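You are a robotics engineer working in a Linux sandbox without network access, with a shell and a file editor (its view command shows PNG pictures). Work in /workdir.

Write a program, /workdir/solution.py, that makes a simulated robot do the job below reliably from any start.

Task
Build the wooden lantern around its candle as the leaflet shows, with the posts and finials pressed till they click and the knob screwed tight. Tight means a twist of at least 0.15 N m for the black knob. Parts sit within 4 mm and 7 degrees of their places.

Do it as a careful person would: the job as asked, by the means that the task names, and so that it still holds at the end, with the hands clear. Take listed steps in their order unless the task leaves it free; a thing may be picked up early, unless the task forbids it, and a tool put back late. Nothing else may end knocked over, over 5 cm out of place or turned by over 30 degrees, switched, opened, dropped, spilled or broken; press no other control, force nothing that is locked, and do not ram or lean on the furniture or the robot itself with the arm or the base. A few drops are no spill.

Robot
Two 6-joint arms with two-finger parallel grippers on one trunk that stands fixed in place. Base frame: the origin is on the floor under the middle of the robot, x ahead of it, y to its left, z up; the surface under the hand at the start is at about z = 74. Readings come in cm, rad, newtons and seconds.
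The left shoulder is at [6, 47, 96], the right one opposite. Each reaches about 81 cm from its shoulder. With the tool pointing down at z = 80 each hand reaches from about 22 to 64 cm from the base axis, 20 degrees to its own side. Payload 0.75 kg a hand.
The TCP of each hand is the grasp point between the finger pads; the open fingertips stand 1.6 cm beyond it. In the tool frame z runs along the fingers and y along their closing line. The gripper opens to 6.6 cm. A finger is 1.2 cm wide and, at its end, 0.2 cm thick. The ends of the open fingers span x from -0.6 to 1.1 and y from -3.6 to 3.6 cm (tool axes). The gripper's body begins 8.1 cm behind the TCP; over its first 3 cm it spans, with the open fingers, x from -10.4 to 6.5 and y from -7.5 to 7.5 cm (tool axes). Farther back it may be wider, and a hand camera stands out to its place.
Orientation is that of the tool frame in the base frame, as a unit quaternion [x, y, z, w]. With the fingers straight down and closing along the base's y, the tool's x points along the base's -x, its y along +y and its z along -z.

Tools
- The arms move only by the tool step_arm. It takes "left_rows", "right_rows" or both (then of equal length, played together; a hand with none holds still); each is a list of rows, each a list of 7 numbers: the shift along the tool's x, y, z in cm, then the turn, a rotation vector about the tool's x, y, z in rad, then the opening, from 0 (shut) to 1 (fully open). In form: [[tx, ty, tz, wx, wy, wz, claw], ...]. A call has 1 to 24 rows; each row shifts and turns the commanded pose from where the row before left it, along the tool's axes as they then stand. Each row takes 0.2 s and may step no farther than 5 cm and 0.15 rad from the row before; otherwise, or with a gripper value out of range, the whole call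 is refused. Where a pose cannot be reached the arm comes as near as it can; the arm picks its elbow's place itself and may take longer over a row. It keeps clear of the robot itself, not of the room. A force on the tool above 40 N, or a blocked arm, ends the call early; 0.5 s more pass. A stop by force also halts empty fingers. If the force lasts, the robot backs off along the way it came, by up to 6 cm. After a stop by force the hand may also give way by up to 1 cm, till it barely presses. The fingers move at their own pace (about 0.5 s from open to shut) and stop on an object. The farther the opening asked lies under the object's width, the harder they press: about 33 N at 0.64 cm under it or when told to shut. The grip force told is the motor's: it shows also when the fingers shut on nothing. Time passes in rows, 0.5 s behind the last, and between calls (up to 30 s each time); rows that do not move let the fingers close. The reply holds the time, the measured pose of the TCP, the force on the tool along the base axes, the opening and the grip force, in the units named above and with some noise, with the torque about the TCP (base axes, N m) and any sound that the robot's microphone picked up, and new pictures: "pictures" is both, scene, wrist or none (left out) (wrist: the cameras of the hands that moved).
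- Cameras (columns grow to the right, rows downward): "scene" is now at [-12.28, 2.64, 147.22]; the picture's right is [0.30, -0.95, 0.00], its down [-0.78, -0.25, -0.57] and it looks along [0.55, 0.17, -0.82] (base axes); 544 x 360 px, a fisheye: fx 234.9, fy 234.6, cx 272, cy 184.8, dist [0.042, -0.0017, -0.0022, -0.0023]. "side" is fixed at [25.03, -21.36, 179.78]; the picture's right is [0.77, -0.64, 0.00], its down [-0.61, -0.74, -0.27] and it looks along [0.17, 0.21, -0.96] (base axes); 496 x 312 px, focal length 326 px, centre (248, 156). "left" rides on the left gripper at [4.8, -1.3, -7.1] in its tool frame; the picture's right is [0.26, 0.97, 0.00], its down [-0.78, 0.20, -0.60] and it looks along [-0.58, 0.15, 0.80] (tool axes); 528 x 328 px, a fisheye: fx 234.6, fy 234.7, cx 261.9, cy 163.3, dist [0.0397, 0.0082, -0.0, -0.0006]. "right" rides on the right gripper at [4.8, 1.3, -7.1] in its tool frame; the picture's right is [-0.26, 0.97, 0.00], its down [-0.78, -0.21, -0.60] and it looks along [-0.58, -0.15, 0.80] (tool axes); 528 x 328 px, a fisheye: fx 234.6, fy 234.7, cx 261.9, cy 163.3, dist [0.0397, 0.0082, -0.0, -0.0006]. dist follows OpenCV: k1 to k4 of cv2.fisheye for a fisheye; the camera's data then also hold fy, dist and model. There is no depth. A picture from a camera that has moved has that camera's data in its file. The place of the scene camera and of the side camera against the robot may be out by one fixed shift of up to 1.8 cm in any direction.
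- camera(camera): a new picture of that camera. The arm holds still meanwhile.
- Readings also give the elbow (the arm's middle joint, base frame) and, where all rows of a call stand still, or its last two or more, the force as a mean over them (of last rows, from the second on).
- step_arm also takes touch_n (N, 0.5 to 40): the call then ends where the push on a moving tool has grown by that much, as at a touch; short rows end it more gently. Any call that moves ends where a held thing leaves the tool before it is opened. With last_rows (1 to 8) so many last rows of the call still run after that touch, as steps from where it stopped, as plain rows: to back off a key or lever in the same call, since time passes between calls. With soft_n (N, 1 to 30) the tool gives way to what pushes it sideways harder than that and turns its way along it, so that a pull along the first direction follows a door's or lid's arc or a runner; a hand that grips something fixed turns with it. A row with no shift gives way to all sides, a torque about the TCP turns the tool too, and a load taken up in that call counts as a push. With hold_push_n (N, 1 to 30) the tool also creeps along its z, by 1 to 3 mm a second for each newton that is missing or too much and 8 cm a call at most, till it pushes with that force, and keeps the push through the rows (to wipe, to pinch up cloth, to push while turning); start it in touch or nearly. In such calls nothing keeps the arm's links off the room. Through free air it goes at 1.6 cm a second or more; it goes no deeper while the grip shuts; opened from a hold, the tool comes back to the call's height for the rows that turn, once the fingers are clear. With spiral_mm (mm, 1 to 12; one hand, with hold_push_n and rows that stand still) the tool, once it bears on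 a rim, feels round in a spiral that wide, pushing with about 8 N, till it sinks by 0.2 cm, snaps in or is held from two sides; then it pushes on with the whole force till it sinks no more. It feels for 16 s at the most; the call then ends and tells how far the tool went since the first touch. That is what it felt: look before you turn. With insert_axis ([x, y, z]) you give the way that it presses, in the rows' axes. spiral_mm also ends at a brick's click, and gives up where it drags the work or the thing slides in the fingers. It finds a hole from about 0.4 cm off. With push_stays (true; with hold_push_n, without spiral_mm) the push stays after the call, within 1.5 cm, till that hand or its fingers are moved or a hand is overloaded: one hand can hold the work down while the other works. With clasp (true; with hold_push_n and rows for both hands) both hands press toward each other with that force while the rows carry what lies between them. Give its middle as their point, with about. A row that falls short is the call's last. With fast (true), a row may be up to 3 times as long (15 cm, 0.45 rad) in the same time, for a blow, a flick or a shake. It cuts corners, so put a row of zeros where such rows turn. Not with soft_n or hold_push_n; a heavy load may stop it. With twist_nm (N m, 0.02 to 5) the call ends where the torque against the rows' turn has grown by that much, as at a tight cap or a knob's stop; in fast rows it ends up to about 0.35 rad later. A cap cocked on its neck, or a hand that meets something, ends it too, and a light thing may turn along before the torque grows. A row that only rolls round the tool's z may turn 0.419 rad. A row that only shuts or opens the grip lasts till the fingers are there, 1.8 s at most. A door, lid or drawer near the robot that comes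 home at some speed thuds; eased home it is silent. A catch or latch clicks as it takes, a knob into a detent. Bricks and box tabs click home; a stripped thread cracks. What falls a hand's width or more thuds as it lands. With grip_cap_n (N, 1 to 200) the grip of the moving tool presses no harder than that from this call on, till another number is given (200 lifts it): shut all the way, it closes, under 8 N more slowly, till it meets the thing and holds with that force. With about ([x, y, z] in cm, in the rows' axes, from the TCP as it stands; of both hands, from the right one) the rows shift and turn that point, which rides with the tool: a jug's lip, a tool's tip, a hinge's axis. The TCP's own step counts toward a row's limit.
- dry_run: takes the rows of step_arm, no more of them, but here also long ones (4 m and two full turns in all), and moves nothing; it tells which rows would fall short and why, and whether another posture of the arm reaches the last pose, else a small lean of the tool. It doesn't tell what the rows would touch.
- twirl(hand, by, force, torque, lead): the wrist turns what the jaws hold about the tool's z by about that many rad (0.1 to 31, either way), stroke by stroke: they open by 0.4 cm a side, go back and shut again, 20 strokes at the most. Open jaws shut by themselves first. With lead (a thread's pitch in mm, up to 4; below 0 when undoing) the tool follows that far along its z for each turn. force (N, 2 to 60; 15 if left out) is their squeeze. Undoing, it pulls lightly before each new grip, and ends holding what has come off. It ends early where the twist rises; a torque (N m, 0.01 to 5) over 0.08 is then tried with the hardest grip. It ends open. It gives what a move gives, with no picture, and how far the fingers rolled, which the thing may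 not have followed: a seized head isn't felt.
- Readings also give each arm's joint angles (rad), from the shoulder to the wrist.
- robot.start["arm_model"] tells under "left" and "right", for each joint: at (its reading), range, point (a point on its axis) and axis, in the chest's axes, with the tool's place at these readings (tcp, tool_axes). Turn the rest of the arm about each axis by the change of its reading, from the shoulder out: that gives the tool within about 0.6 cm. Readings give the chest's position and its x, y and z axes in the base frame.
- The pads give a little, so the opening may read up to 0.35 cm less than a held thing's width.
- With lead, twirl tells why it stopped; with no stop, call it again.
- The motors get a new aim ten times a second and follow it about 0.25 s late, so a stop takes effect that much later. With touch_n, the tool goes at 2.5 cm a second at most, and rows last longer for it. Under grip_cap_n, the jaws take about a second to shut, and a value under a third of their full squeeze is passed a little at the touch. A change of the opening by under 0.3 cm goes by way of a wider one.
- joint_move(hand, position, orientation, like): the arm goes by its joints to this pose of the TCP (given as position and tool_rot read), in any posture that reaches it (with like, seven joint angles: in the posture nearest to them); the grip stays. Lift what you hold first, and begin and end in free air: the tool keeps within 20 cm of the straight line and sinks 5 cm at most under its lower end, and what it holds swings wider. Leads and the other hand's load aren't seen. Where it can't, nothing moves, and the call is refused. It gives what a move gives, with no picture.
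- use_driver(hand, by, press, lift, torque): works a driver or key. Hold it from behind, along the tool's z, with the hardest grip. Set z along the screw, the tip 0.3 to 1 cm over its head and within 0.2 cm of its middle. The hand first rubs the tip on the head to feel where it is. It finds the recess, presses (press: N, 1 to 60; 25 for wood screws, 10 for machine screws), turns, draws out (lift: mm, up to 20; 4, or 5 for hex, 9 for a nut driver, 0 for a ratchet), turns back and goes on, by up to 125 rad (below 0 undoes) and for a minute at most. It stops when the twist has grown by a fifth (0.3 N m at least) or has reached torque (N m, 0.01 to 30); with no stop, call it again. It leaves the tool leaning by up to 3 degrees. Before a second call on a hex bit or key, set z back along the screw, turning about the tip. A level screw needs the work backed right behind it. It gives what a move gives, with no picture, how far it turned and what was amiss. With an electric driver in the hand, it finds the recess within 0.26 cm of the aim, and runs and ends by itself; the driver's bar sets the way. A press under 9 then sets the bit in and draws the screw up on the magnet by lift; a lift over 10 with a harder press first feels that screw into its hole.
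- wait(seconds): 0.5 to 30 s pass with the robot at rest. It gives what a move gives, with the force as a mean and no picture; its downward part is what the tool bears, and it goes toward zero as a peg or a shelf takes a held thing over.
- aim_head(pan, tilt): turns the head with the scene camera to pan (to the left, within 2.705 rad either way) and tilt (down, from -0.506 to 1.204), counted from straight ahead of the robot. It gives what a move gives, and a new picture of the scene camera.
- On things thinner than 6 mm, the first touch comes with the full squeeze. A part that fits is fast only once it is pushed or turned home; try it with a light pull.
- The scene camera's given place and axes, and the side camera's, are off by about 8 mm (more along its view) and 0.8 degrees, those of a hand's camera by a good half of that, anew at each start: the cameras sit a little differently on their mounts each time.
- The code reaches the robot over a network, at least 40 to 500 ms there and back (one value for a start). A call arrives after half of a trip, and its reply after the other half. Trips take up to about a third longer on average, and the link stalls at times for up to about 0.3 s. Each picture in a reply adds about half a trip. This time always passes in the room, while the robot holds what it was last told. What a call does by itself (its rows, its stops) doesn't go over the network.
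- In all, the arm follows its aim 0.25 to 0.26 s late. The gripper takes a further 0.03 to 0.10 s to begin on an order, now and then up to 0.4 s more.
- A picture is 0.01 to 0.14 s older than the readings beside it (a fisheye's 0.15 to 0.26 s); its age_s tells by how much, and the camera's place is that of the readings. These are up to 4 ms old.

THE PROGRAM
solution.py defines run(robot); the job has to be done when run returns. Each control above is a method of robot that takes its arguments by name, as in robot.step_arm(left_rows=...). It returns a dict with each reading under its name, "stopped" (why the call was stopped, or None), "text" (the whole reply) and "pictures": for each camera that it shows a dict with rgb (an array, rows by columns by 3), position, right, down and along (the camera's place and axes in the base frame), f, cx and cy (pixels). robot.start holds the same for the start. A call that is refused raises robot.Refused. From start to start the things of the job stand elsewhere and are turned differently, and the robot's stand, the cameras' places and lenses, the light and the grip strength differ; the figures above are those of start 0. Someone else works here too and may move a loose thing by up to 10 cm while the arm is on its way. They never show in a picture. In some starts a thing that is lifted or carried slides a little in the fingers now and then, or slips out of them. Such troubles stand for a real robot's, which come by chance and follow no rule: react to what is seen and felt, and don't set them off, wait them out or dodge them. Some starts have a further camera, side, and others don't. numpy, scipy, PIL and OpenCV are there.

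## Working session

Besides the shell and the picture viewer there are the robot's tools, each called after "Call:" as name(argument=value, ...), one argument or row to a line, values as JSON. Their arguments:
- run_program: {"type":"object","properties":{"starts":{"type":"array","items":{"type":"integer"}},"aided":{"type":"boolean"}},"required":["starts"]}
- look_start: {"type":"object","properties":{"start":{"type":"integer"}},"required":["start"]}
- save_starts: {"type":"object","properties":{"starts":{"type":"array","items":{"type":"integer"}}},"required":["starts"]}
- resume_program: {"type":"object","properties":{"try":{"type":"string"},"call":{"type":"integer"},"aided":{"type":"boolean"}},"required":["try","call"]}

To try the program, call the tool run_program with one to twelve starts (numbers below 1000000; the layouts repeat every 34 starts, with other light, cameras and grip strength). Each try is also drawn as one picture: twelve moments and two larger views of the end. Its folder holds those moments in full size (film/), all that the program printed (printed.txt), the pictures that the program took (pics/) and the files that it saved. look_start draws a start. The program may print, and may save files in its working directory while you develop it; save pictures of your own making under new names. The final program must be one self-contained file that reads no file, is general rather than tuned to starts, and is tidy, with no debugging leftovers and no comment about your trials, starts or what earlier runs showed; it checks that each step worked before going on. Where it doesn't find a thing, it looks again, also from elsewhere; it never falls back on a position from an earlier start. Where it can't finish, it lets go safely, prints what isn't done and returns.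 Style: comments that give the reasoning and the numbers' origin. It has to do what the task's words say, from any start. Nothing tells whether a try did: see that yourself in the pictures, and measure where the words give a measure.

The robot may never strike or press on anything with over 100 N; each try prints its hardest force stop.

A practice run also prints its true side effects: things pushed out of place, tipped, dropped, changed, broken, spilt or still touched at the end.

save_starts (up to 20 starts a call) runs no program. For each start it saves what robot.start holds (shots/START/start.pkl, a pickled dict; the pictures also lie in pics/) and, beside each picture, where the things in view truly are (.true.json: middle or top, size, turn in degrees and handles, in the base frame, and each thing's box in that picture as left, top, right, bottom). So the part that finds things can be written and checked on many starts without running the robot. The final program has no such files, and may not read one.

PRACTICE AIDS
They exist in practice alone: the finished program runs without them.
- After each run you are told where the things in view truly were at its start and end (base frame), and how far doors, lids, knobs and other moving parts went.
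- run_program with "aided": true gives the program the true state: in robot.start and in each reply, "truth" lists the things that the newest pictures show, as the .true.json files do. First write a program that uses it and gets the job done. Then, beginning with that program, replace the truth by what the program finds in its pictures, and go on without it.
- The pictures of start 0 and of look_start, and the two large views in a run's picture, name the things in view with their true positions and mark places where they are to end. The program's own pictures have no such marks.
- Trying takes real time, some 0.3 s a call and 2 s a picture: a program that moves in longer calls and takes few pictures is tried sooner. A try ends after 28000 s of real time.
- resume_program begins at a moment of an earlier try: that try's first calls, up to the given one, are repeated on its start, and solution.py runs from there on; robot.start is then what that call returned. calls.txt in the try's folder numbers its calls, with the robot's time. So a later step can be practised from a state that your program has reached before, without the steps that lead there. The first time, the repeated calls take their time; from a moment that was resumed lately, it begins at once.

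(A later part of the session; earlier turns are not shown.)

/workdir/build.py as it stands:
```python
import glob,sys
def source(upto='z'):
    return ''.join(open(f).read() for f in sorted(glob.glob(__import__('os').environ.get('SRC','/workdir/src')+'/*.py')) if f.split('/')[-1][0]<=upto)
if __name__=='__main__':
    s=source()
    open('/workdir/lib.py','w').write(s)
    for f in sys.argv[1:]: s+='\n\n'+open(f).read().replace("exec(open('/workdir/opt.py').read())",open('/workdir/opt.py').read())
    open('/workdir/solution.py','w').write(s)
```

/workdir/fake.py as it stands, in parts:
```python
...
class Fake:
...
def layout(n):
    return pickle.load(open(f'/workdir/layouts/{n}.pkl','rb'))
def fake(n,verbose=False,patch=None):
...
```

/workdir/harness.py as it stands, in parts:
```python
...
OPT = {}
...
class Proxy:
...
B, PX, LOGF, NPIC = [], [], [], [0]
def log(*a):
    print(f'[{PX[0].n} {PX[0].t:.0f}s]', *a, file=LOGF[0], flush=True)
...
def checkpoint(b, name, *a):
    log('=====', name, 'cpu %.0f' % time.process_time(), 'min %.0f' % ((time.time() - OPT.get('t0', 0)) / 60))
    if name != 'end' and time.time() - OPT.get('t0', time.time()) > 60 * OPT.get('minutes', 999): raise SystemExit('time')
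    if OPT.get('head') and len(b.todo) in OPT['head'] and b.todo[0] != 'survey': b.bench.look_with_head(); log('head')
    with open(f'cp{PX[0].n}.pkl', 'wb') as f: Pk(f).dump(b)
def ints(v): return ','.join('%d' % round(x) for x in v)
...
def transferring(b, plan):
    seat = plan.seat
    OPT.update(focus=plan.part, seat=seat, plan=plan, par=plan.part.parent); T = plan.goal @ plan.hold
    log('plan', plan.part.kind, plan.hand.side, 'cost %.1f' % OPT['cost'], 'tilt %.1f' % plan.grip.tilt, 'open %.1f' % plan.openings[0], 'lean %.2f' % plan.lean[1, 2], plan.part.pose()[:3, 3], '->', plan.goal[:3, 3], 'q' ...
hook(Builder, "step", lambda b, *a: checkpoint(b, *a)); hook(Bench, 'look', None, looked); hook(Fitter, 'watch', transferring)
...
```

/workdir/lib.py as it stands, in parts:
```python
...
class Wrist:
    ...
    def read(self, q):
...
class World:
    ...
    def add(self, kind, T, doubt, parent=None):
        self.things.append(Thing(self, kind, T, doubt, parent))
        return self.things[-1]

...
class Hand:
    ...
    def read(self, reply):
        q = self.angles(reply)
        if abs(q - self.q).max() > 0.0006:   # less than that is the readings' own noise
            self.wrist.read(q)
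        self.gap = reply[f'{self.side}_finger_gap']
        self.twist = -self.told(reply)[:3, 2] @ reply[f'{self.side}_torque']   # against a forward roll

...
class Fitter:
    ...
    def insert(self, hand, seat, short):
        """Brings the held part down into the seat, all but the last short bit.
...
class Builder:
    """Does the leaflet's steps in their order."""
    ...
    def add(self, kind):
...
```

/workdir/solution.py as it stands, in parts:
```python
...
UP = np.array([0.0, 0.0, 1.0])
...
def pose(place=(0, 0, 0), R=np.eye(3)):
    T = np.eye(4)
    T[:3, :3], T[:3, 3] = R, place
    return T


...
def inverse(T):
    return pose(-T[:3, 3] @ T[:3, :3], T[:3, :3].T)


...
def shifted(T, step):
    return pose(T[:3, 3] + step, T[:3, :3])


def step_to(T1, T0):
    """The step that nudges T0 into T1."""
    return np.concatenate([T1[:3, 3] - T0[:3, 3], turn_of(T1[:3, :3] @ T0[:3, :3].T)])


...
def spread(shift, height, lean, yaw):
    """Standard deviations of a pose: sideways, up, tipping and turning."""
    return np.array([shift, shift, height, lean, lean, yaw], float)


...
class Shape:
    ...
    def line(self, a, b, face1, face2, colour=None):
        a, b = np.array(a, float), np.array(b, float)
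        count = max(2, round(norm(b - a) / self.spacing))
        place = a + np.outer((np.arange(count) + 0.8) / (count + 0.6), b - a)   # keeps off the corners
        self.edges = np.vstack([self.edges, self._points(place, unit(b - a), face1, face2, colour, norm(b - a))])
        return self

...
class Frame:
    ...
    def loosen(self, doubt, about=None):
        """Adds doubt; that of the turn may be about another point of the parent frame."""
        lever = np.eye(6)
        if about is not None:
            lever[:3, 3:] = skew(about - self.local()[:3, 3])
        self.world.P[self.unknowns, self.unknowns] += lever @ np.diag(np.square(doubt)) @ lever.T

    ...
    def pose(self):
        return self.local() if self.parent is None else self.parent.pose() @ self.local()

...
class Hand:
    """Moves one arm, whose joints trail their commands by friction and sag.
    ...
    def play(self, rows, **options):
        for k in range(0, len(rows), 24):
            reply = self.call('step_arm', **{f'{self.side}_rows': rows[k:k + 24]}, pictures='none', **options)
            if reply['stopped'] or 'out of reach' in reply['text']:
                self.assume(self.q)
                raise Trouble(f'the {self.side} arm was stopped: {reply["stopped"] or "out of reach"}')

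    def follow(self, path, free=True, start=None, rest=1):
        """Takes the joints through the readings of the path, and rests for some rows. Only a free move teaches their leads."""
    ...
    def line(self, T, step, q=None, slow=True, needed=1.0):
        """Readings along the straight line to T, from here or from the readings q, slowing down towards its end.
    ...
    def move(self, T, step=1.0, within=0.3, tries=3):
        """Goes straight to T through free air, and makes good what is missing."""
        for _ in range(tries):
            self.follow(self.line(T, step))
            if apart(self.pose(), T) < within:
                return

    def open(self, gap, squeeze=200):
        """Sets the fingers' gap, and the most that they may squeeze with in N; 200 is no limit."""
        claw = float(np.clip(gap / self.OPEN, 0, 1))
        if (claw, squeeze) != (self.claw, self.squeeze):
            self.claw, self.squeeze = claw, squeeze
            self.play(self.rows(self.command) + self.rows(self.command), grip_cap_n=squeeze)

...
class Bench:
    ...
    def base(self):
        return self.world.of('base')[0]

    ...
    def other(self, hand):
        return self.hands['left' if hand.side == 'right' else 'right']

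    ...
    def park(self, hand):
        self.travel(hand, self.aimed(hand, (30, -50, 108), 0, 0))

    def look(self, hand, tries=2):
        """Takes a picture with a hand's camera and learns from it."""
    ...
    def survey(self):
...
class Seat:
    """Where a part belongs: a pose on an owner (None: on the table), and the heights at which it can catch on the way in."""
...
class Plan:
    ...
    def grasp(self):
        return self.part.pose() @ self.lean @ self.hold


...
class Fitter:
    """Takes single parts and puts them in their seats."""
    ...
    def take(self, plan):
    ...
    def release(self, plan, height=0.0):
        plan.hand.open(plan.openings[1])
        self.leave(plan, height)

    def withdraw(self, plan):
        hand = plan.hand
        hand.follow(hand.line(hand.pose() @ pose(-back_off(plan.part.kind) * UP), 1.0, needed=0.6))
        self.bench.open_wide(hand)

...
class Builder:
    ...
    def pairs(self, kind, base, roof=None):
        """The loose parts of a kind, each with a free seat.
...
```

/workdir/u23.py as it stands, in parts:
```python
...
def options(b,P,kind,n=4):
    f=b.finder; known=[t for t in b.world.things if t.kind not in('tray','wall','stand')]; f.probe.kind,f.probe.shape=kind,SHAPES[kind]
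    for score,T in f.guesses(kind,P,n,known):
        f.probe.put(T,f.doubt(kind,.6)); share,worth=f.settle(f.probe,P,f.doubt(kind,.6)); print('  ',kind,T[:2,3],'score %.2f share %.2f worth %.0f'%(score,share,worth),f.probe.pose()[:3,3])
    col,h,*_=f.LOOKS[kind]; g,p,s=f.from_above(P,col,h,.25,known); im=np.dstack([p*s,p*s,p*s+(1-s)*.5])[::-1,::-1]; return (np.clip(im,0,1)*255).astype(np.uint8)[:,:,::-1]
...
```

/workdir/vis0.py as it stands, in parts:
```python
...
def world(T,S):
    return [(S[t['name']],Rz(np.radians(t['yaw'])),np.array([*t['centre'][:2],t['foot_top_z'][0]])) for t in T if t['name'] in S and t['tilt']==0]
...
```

View /workdir/v/a.png

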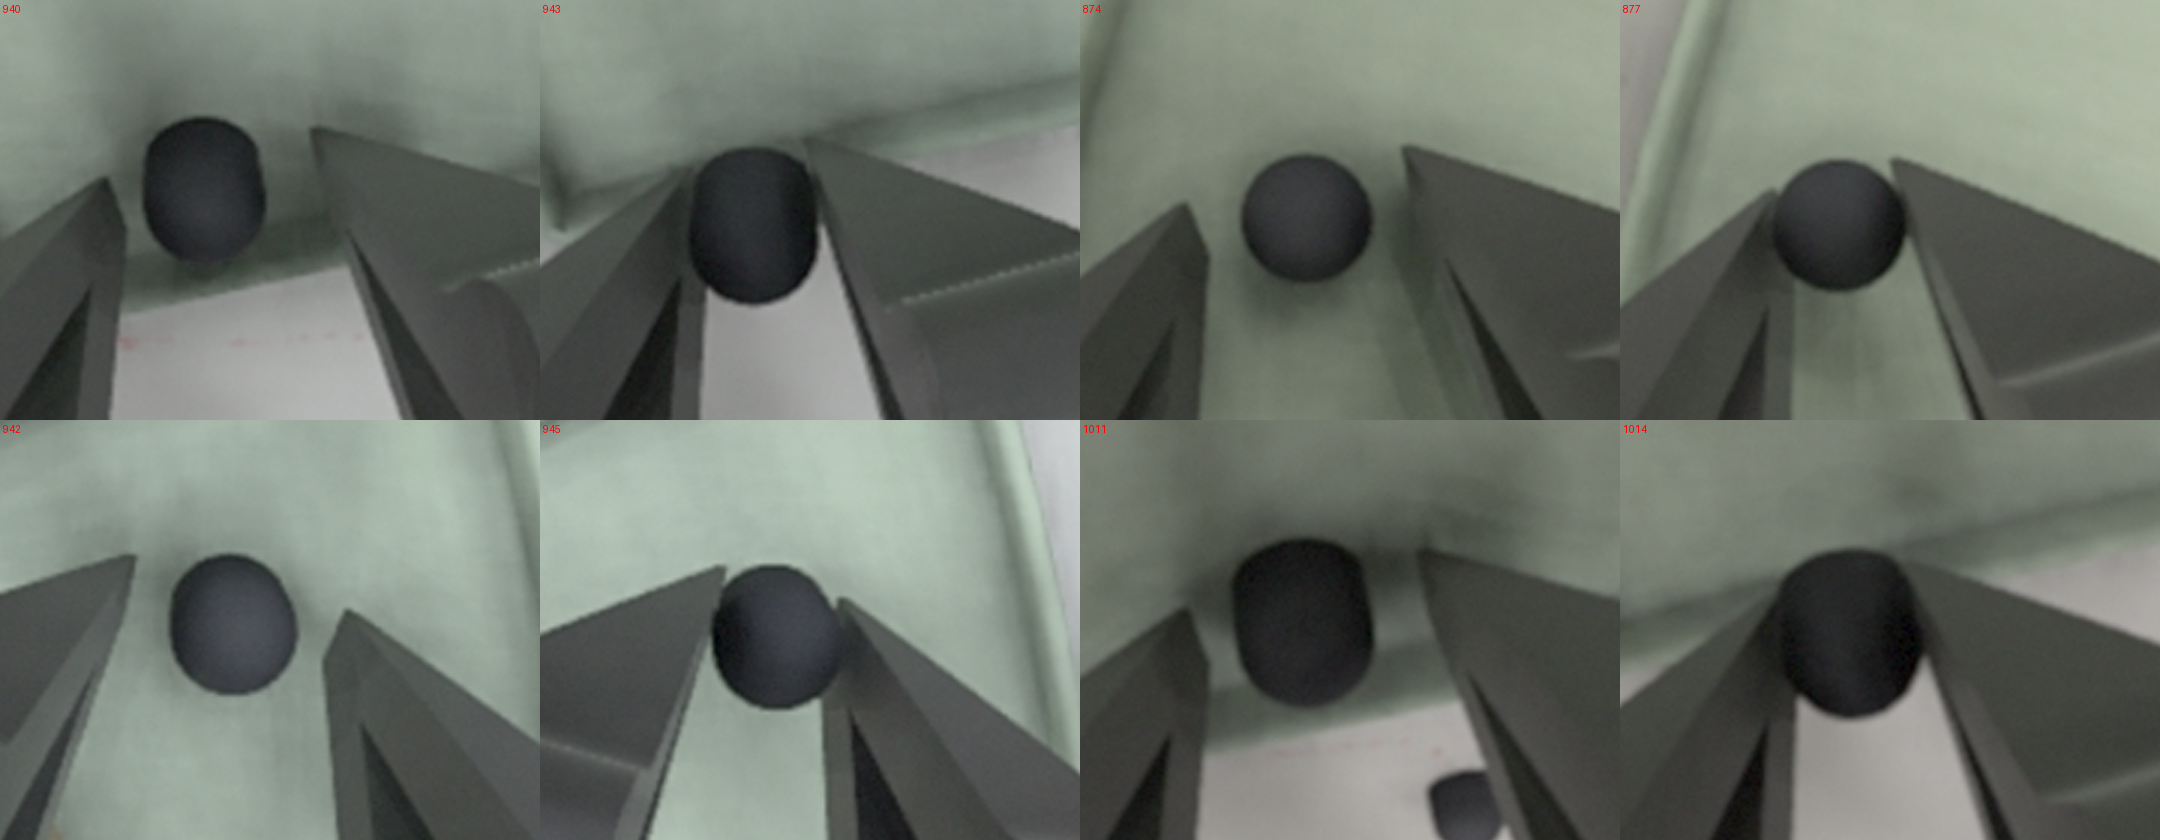

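```bash
cd /workdir; cp opt.py exp/opt_full.py; cat > opt.py <<'E'
def squeeze_experiment(b):
    bench, f = b.bench, b.fitter
    bench.survey()
    site = Seat('base', None, b.planner.site(bench.base))
    rng = np.random.default_rng(int(abs(bench.base.pose()[0, 3]) * 1000))
    plain, approach = Hand.open, Fitter.approach
    def shut(hand, gap, squeeze=200):
        v = OPT.get('variant')
        if gap != 0 or not v or v == 'A': return plain(hand, gap, squeeze)
        if v == 'B': plain(hand, 0, 6); log('first', hand.gap)
        if v == 'D': plain(hand, 2.0)
        if v == 'F':
            rows = []
            for g in (2.2, 1.8, 1.4, 1.0):
                hand.claw = g / hand.OPEN; rows += hand.rows(hand.command)
            hand.claw = 0.0
            hand.play(rows + hand.rows(hand.command) + hand.rows(hand.command), grip_cap_n=200); return
        plain(hand, 0)
    Hand.open = shut
    def near(self, plan):
        plan.hand.move(shifted(plan.grasp(), 0.5 * UP), step=0.8, tries=1)
        for _ in range(2):
            plan.hand.move(plan.grasp(), step=0.8, tries=1)
            bench.look(plan.hand)
            if (abs(step_to(inverse(plan.grasp()) @ plan.hand.pose(), pose())[:3]) < [0.2, 0.2, 0.15]).all(): return
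    for part, seat in b.pairs('finial', site):
        try:
            checkpoint(b, 'finial')
            plan = b.planner.plan(part, seat); hand = plan.hand; hold = plan.hold
            OPT.update(focus=part, seat=None, plan=plan, par=None)
            bench.park(bench.other(hand))
            log('plan finial', hand.side, 'tilt %.1f' % plan.grip.tilt, part.pose()[:3, 3])
            f.approach(plan)
            if bench.look(hand).sights[part].share < 0.5: log('odd finial')
            Fitter.approach = near
            for k, v in enumerate(list(rng.permutation(list('ABDF'))) + list(rng.permutation(list('ABDF')))):
                if time.time() - OPT['t0'] > 60 * OPT['minutes']: break
                higher = 0.2 * (rng.random() < 0.3)
                plan.hold = shifted(hold, higher * UP); OPT['variant'] = v
                plan.seat = Seat('finial', None, part.pose())
                f.take(plan); OPT['variant'] = None
                z0 = plan.seat.pose()[2, 3]
                off = lambda: ints((bench.world.x[part.unknowns] * [100, 100, 100, 1000, 1000, 1000])[[0, 2, 4]])
                s = bench.look(hand).sights[part].share
                log('EXP', v, higher, 'tilt %.1f' % plan.grip.tilt, 'gap', hand.gap, 'share %.2f' % s, 'in', off(), 'over %.2f' % (part.pose()[2, 3] - z0))
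                if k % 3 == 0:
                    T = hand.pose()
                    hand.follow(hand.line(shifted(T, 1.5 * UP), 0.5), free=False)
                    s = bench.look(hand).sights[part].share
                    log('LIFT', v, 'share %.2f' % s, 'in', off())
                    hand.move(shifted(T, 0.05 * UP), step=0.5, tries=1)
                f.release(plan)
                part.loosen(spread(0.15, 0, 0, 0))
                bench.look(hand)
        except Trouble as t:
            log('X', repr(t))
        finally:
            Fitter.approach = approach; OPT['variant'] = None
        try:
            if hand.held: f.release(plan)
            hand.open(plan.openings[0]); f.withdraw(plan)
        except Trouble as t:
            log('X', repr(t))
def patch(b):
    b.build = lambda: squeeze_experiment(b)
OPT.update(minutes=26, patch=patch)
E
export OMP_NUM_THREADS=1 OPENBLAS_NUM_THREADS=1; cp solution.py /tmp/solution_023.py; python build.py harness.py; cat fake.py | head -80
```

```text
# kinematic dry run of the job logic on recorded layouts (no vision, no physics)
import build,sys,time,pickle,os,glob,traceback,types
src=build.source()+'\n'+open('harness.py').read().replace("exec(open('/workdir/opt.py').read())","")
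exec(compile(src,'lib_fake','exec')); open('lib_fake','w').write(src)
class Fake:
    class Refused(Exception): pass
    def __init__(s):
        s.start=pickle.load(open('/workdir/shots/0/start.pkl','rb')); s.t=0
        s.q={h:np.array(s.start[h+'_joint angles'])[READINGS]*SIGNS[h] for h in HANDS}; s.g={h:6.6 for h in HANDS}; s.rows=0
    def reply(s):
        r=dict(stopped=None,text='heard: snap',time=s.t,pictures={})
        for h in HANDS:
            r[h+'_joint angles']=np.insert(s.q[h]*SIGNS[h],2,0); r[h+'_finger_gap']=s.g[h]; r[h+'_ft_force']=[0,0,0]; r[h+'_torque']=[0,0,.3*(s.g[h]<3)]
            T=linkage(h,s.q[h])[0]; r[h+'_position']=T[:3,3]; r[h+'_tool_rot']=Rotation.from_matrix(T[:3,:3]).as_quat()
        return r
    def camera(s,**k): return s.reply()
    def joint_move(s,**k): return s.reply()
    def wait(s,**k): return s.reply()
    def twirl(s,**k): s.g[k['hand']]=4; h=k['hand']; s.q[h]=joints_for(h,shifted(linkage(h,s.q[h])[0],-.3*UP)); return {**s.reply(),'text':'twist'}
    def step_arm(s,**k):
        for h in HANDS:
            for row in k.get(h+'_rows',[]):
                assert norm(row[:3])<=5 and norm(row[3:6])<=.15,row
                T=linkage(h,s.q[h])[0]@pose(row[:3],turn(row[3:6])); s.q[h]=joints_for(h,T); s.g[h]=row[6]*6.6 or GRIPS[OPT['focus'].kind][2]; s.t+=.2
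        s.t+=.7; return s.reply()
Hand.SAG=Hand.SAG*0; Hand.PLAY=Hand.PLAY*0; Hand.STIFFNESS=Hand.STIFFNESS*1e5
class AnySight(dict):
    def __missing__(s,k): return types.SimpleNamespace(share=1.,worth=np.ones(30),count=30)
def nolook(b,h,*a,**k): NPIC[0]+=1; return types.SimpleNamespace(sights=AnySight(),T=h.camera.pose(),shows=lambda t:(1.,50.))
Bench.look=nolook
def layout(n):
    return pickle.load(open(f'/workdir/layouts/{n}.pkl','rb'))
def fake(n,verbose=False,patch=None):
    os.chdir('/tmp'); LOGF[:]=[open(f'/tmp/fake{n}.txt','w')]; PX[:]=[Proxy(Fake())]; B[:]=[]; B.append(Builder(PX[0])); b=B[0]; things,front=layout(n); made=[]; NPIC[0]=0
    for kind,T,par in things: made.append(b.world.add(kind,T,np.zeros(6),None if par is None else made[par]))
    b.bench.finder.front=front; b.todo.pop(0); t0=time.process_time()
    for h in b.bench.hands.values(): b.bench.park(h)
    if os.environ.get('OPT'): exec(open('/workdir/opt.py').read(),globals()); OPT['patch'](b,n+34); b.todo.remove('survey')
    try: b.build(); res='ok' if not b.todo else 'NOT DONE '+b.todo[0]
    except Exception as e: res='FAILED %s %r'%(b.todo[:1],e); log(traceback.format_exc()); verbose and traceback.print_exc()
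    txt=open(f'/tmp/fake{n}.txt').read().split('\n'); P=[l.split() for l in txt if ' plan ' in l]
    print(n,res,'site',None if b.site is None else b.site[:2,3],'t %.0f cpu %.0f pics %d'%(PX[0].t,time.process_time()-t0,NPIC[0]),'moves',len(P),'hard:',' '.join('%s:%s:%s'%(p[3][:3],p[p.index('cost')-1][0],p[p.index('cost')+1]) for p in P if float(p[p.index('cost')+1])>2.5),flush=True)
def checkpoint(*a): pass
Pk=lambda f:types.SimpleNamespace(dump=lambda b:None)
if __name__=='__main__':
    for n in sys.argv[1:]: fake(int(n),len(sys.argv)==2)
```

```bash
cd /workdir; export OMP_NUM_THREADS=1 OPENBLAS_NUM_THREADS=1; cat > /tmp/t.py <<'E'
import sys; sys.path.insert(0,'/workdir')
exec(open('/workdir/fake.py').read().split("if __name__")[0])
exec(open('/workdir/opt.py').read()); OPT['t0']=time.time()
n=24
os.chdir('/tmp'); LOGF[:]=[open(f'/tmp/fake{n}.txt','w')]; PX[:]=[Proxy(Fake())]; B[:]=[]; B.append(Builder(PX[0])); b=B[0]; things,front=layout(n); made=[]
for kind,T,par in things: made.append(b.world.add(kind,T,np.zeros(6),None if par is None else made[par]))
b.bench.finder.front=front; b.bench.survey=lambda:0
for h in b.bench.hands.values(): b.bench.park(h)
squeeze_experiment(b); print(PX[0].n,PX[0].t,NPIC)
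E
python /tmp/t.py; head -30 /tmp/fake24.txt | cut -c1-150
```

```text
199 294.29999999999455 [124]
[1 5s]    ! step_arm ['heard: snap']
[2 8s]    ! step_arm ['heard: snap']
[2 8s] plan finial left tilt 0.0 [34.52  4.23 74.  ]
[3 14s]    ! step_arm ['heard: snap']
[4 15s]    ! step_arm ['heard: snap']
[5 16s]    ! step_arm ['heard: snap']
[6 19s]    ! step_arm ['heard: snap']
[7 21s]    ! step_arm ['heard: snap']
[8 22s]    ! step_arm ['heard: snap']
[9 23s]    ! step_arm ['heard: snap']
[10 25s]    ! step_arm ['heard: snap']
[10 25s] EXP F 0.2 tilt 0.0 gap 1.66 share 1.00 in 0,0,0 over 0.00
[11 27s]    ! step_arm ['heard: snap']
[11 27s] LIFT F share 1.00 in 0,0,0
[12 29s]    ! step_arm ['heard: snap']
[13 30s]    ! step_arm ['heard: snap']
[14 31s]    ! step_arm ['heard: snap']
[15 32s]    ! step_arm ['heard: snap']
[16 33s]    ! step_arm ['heard: snap']
[17 34s]    ! step_arm ['heard: snap']
[17 34s] shut 1.66 200
[17 34s] EXP D 0.2 tilt 0.0 gap 1.66 share 1.00 in 0,0,0 over -0.00
[18 36s]    ! step_arm ['heard: snap']
[19 37s]    ! step_arm ['heard: snap']
[20 38s]    ! step_arm ['heard: snap']
[21 39s]    ! step_arm ['heard: snap']
[21 39s] shut 1.66 6
[21 39s] first 1.66
[22 40s]    ! step_arm ['heard: snap']
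[22 40s] shut 1.66 200
```

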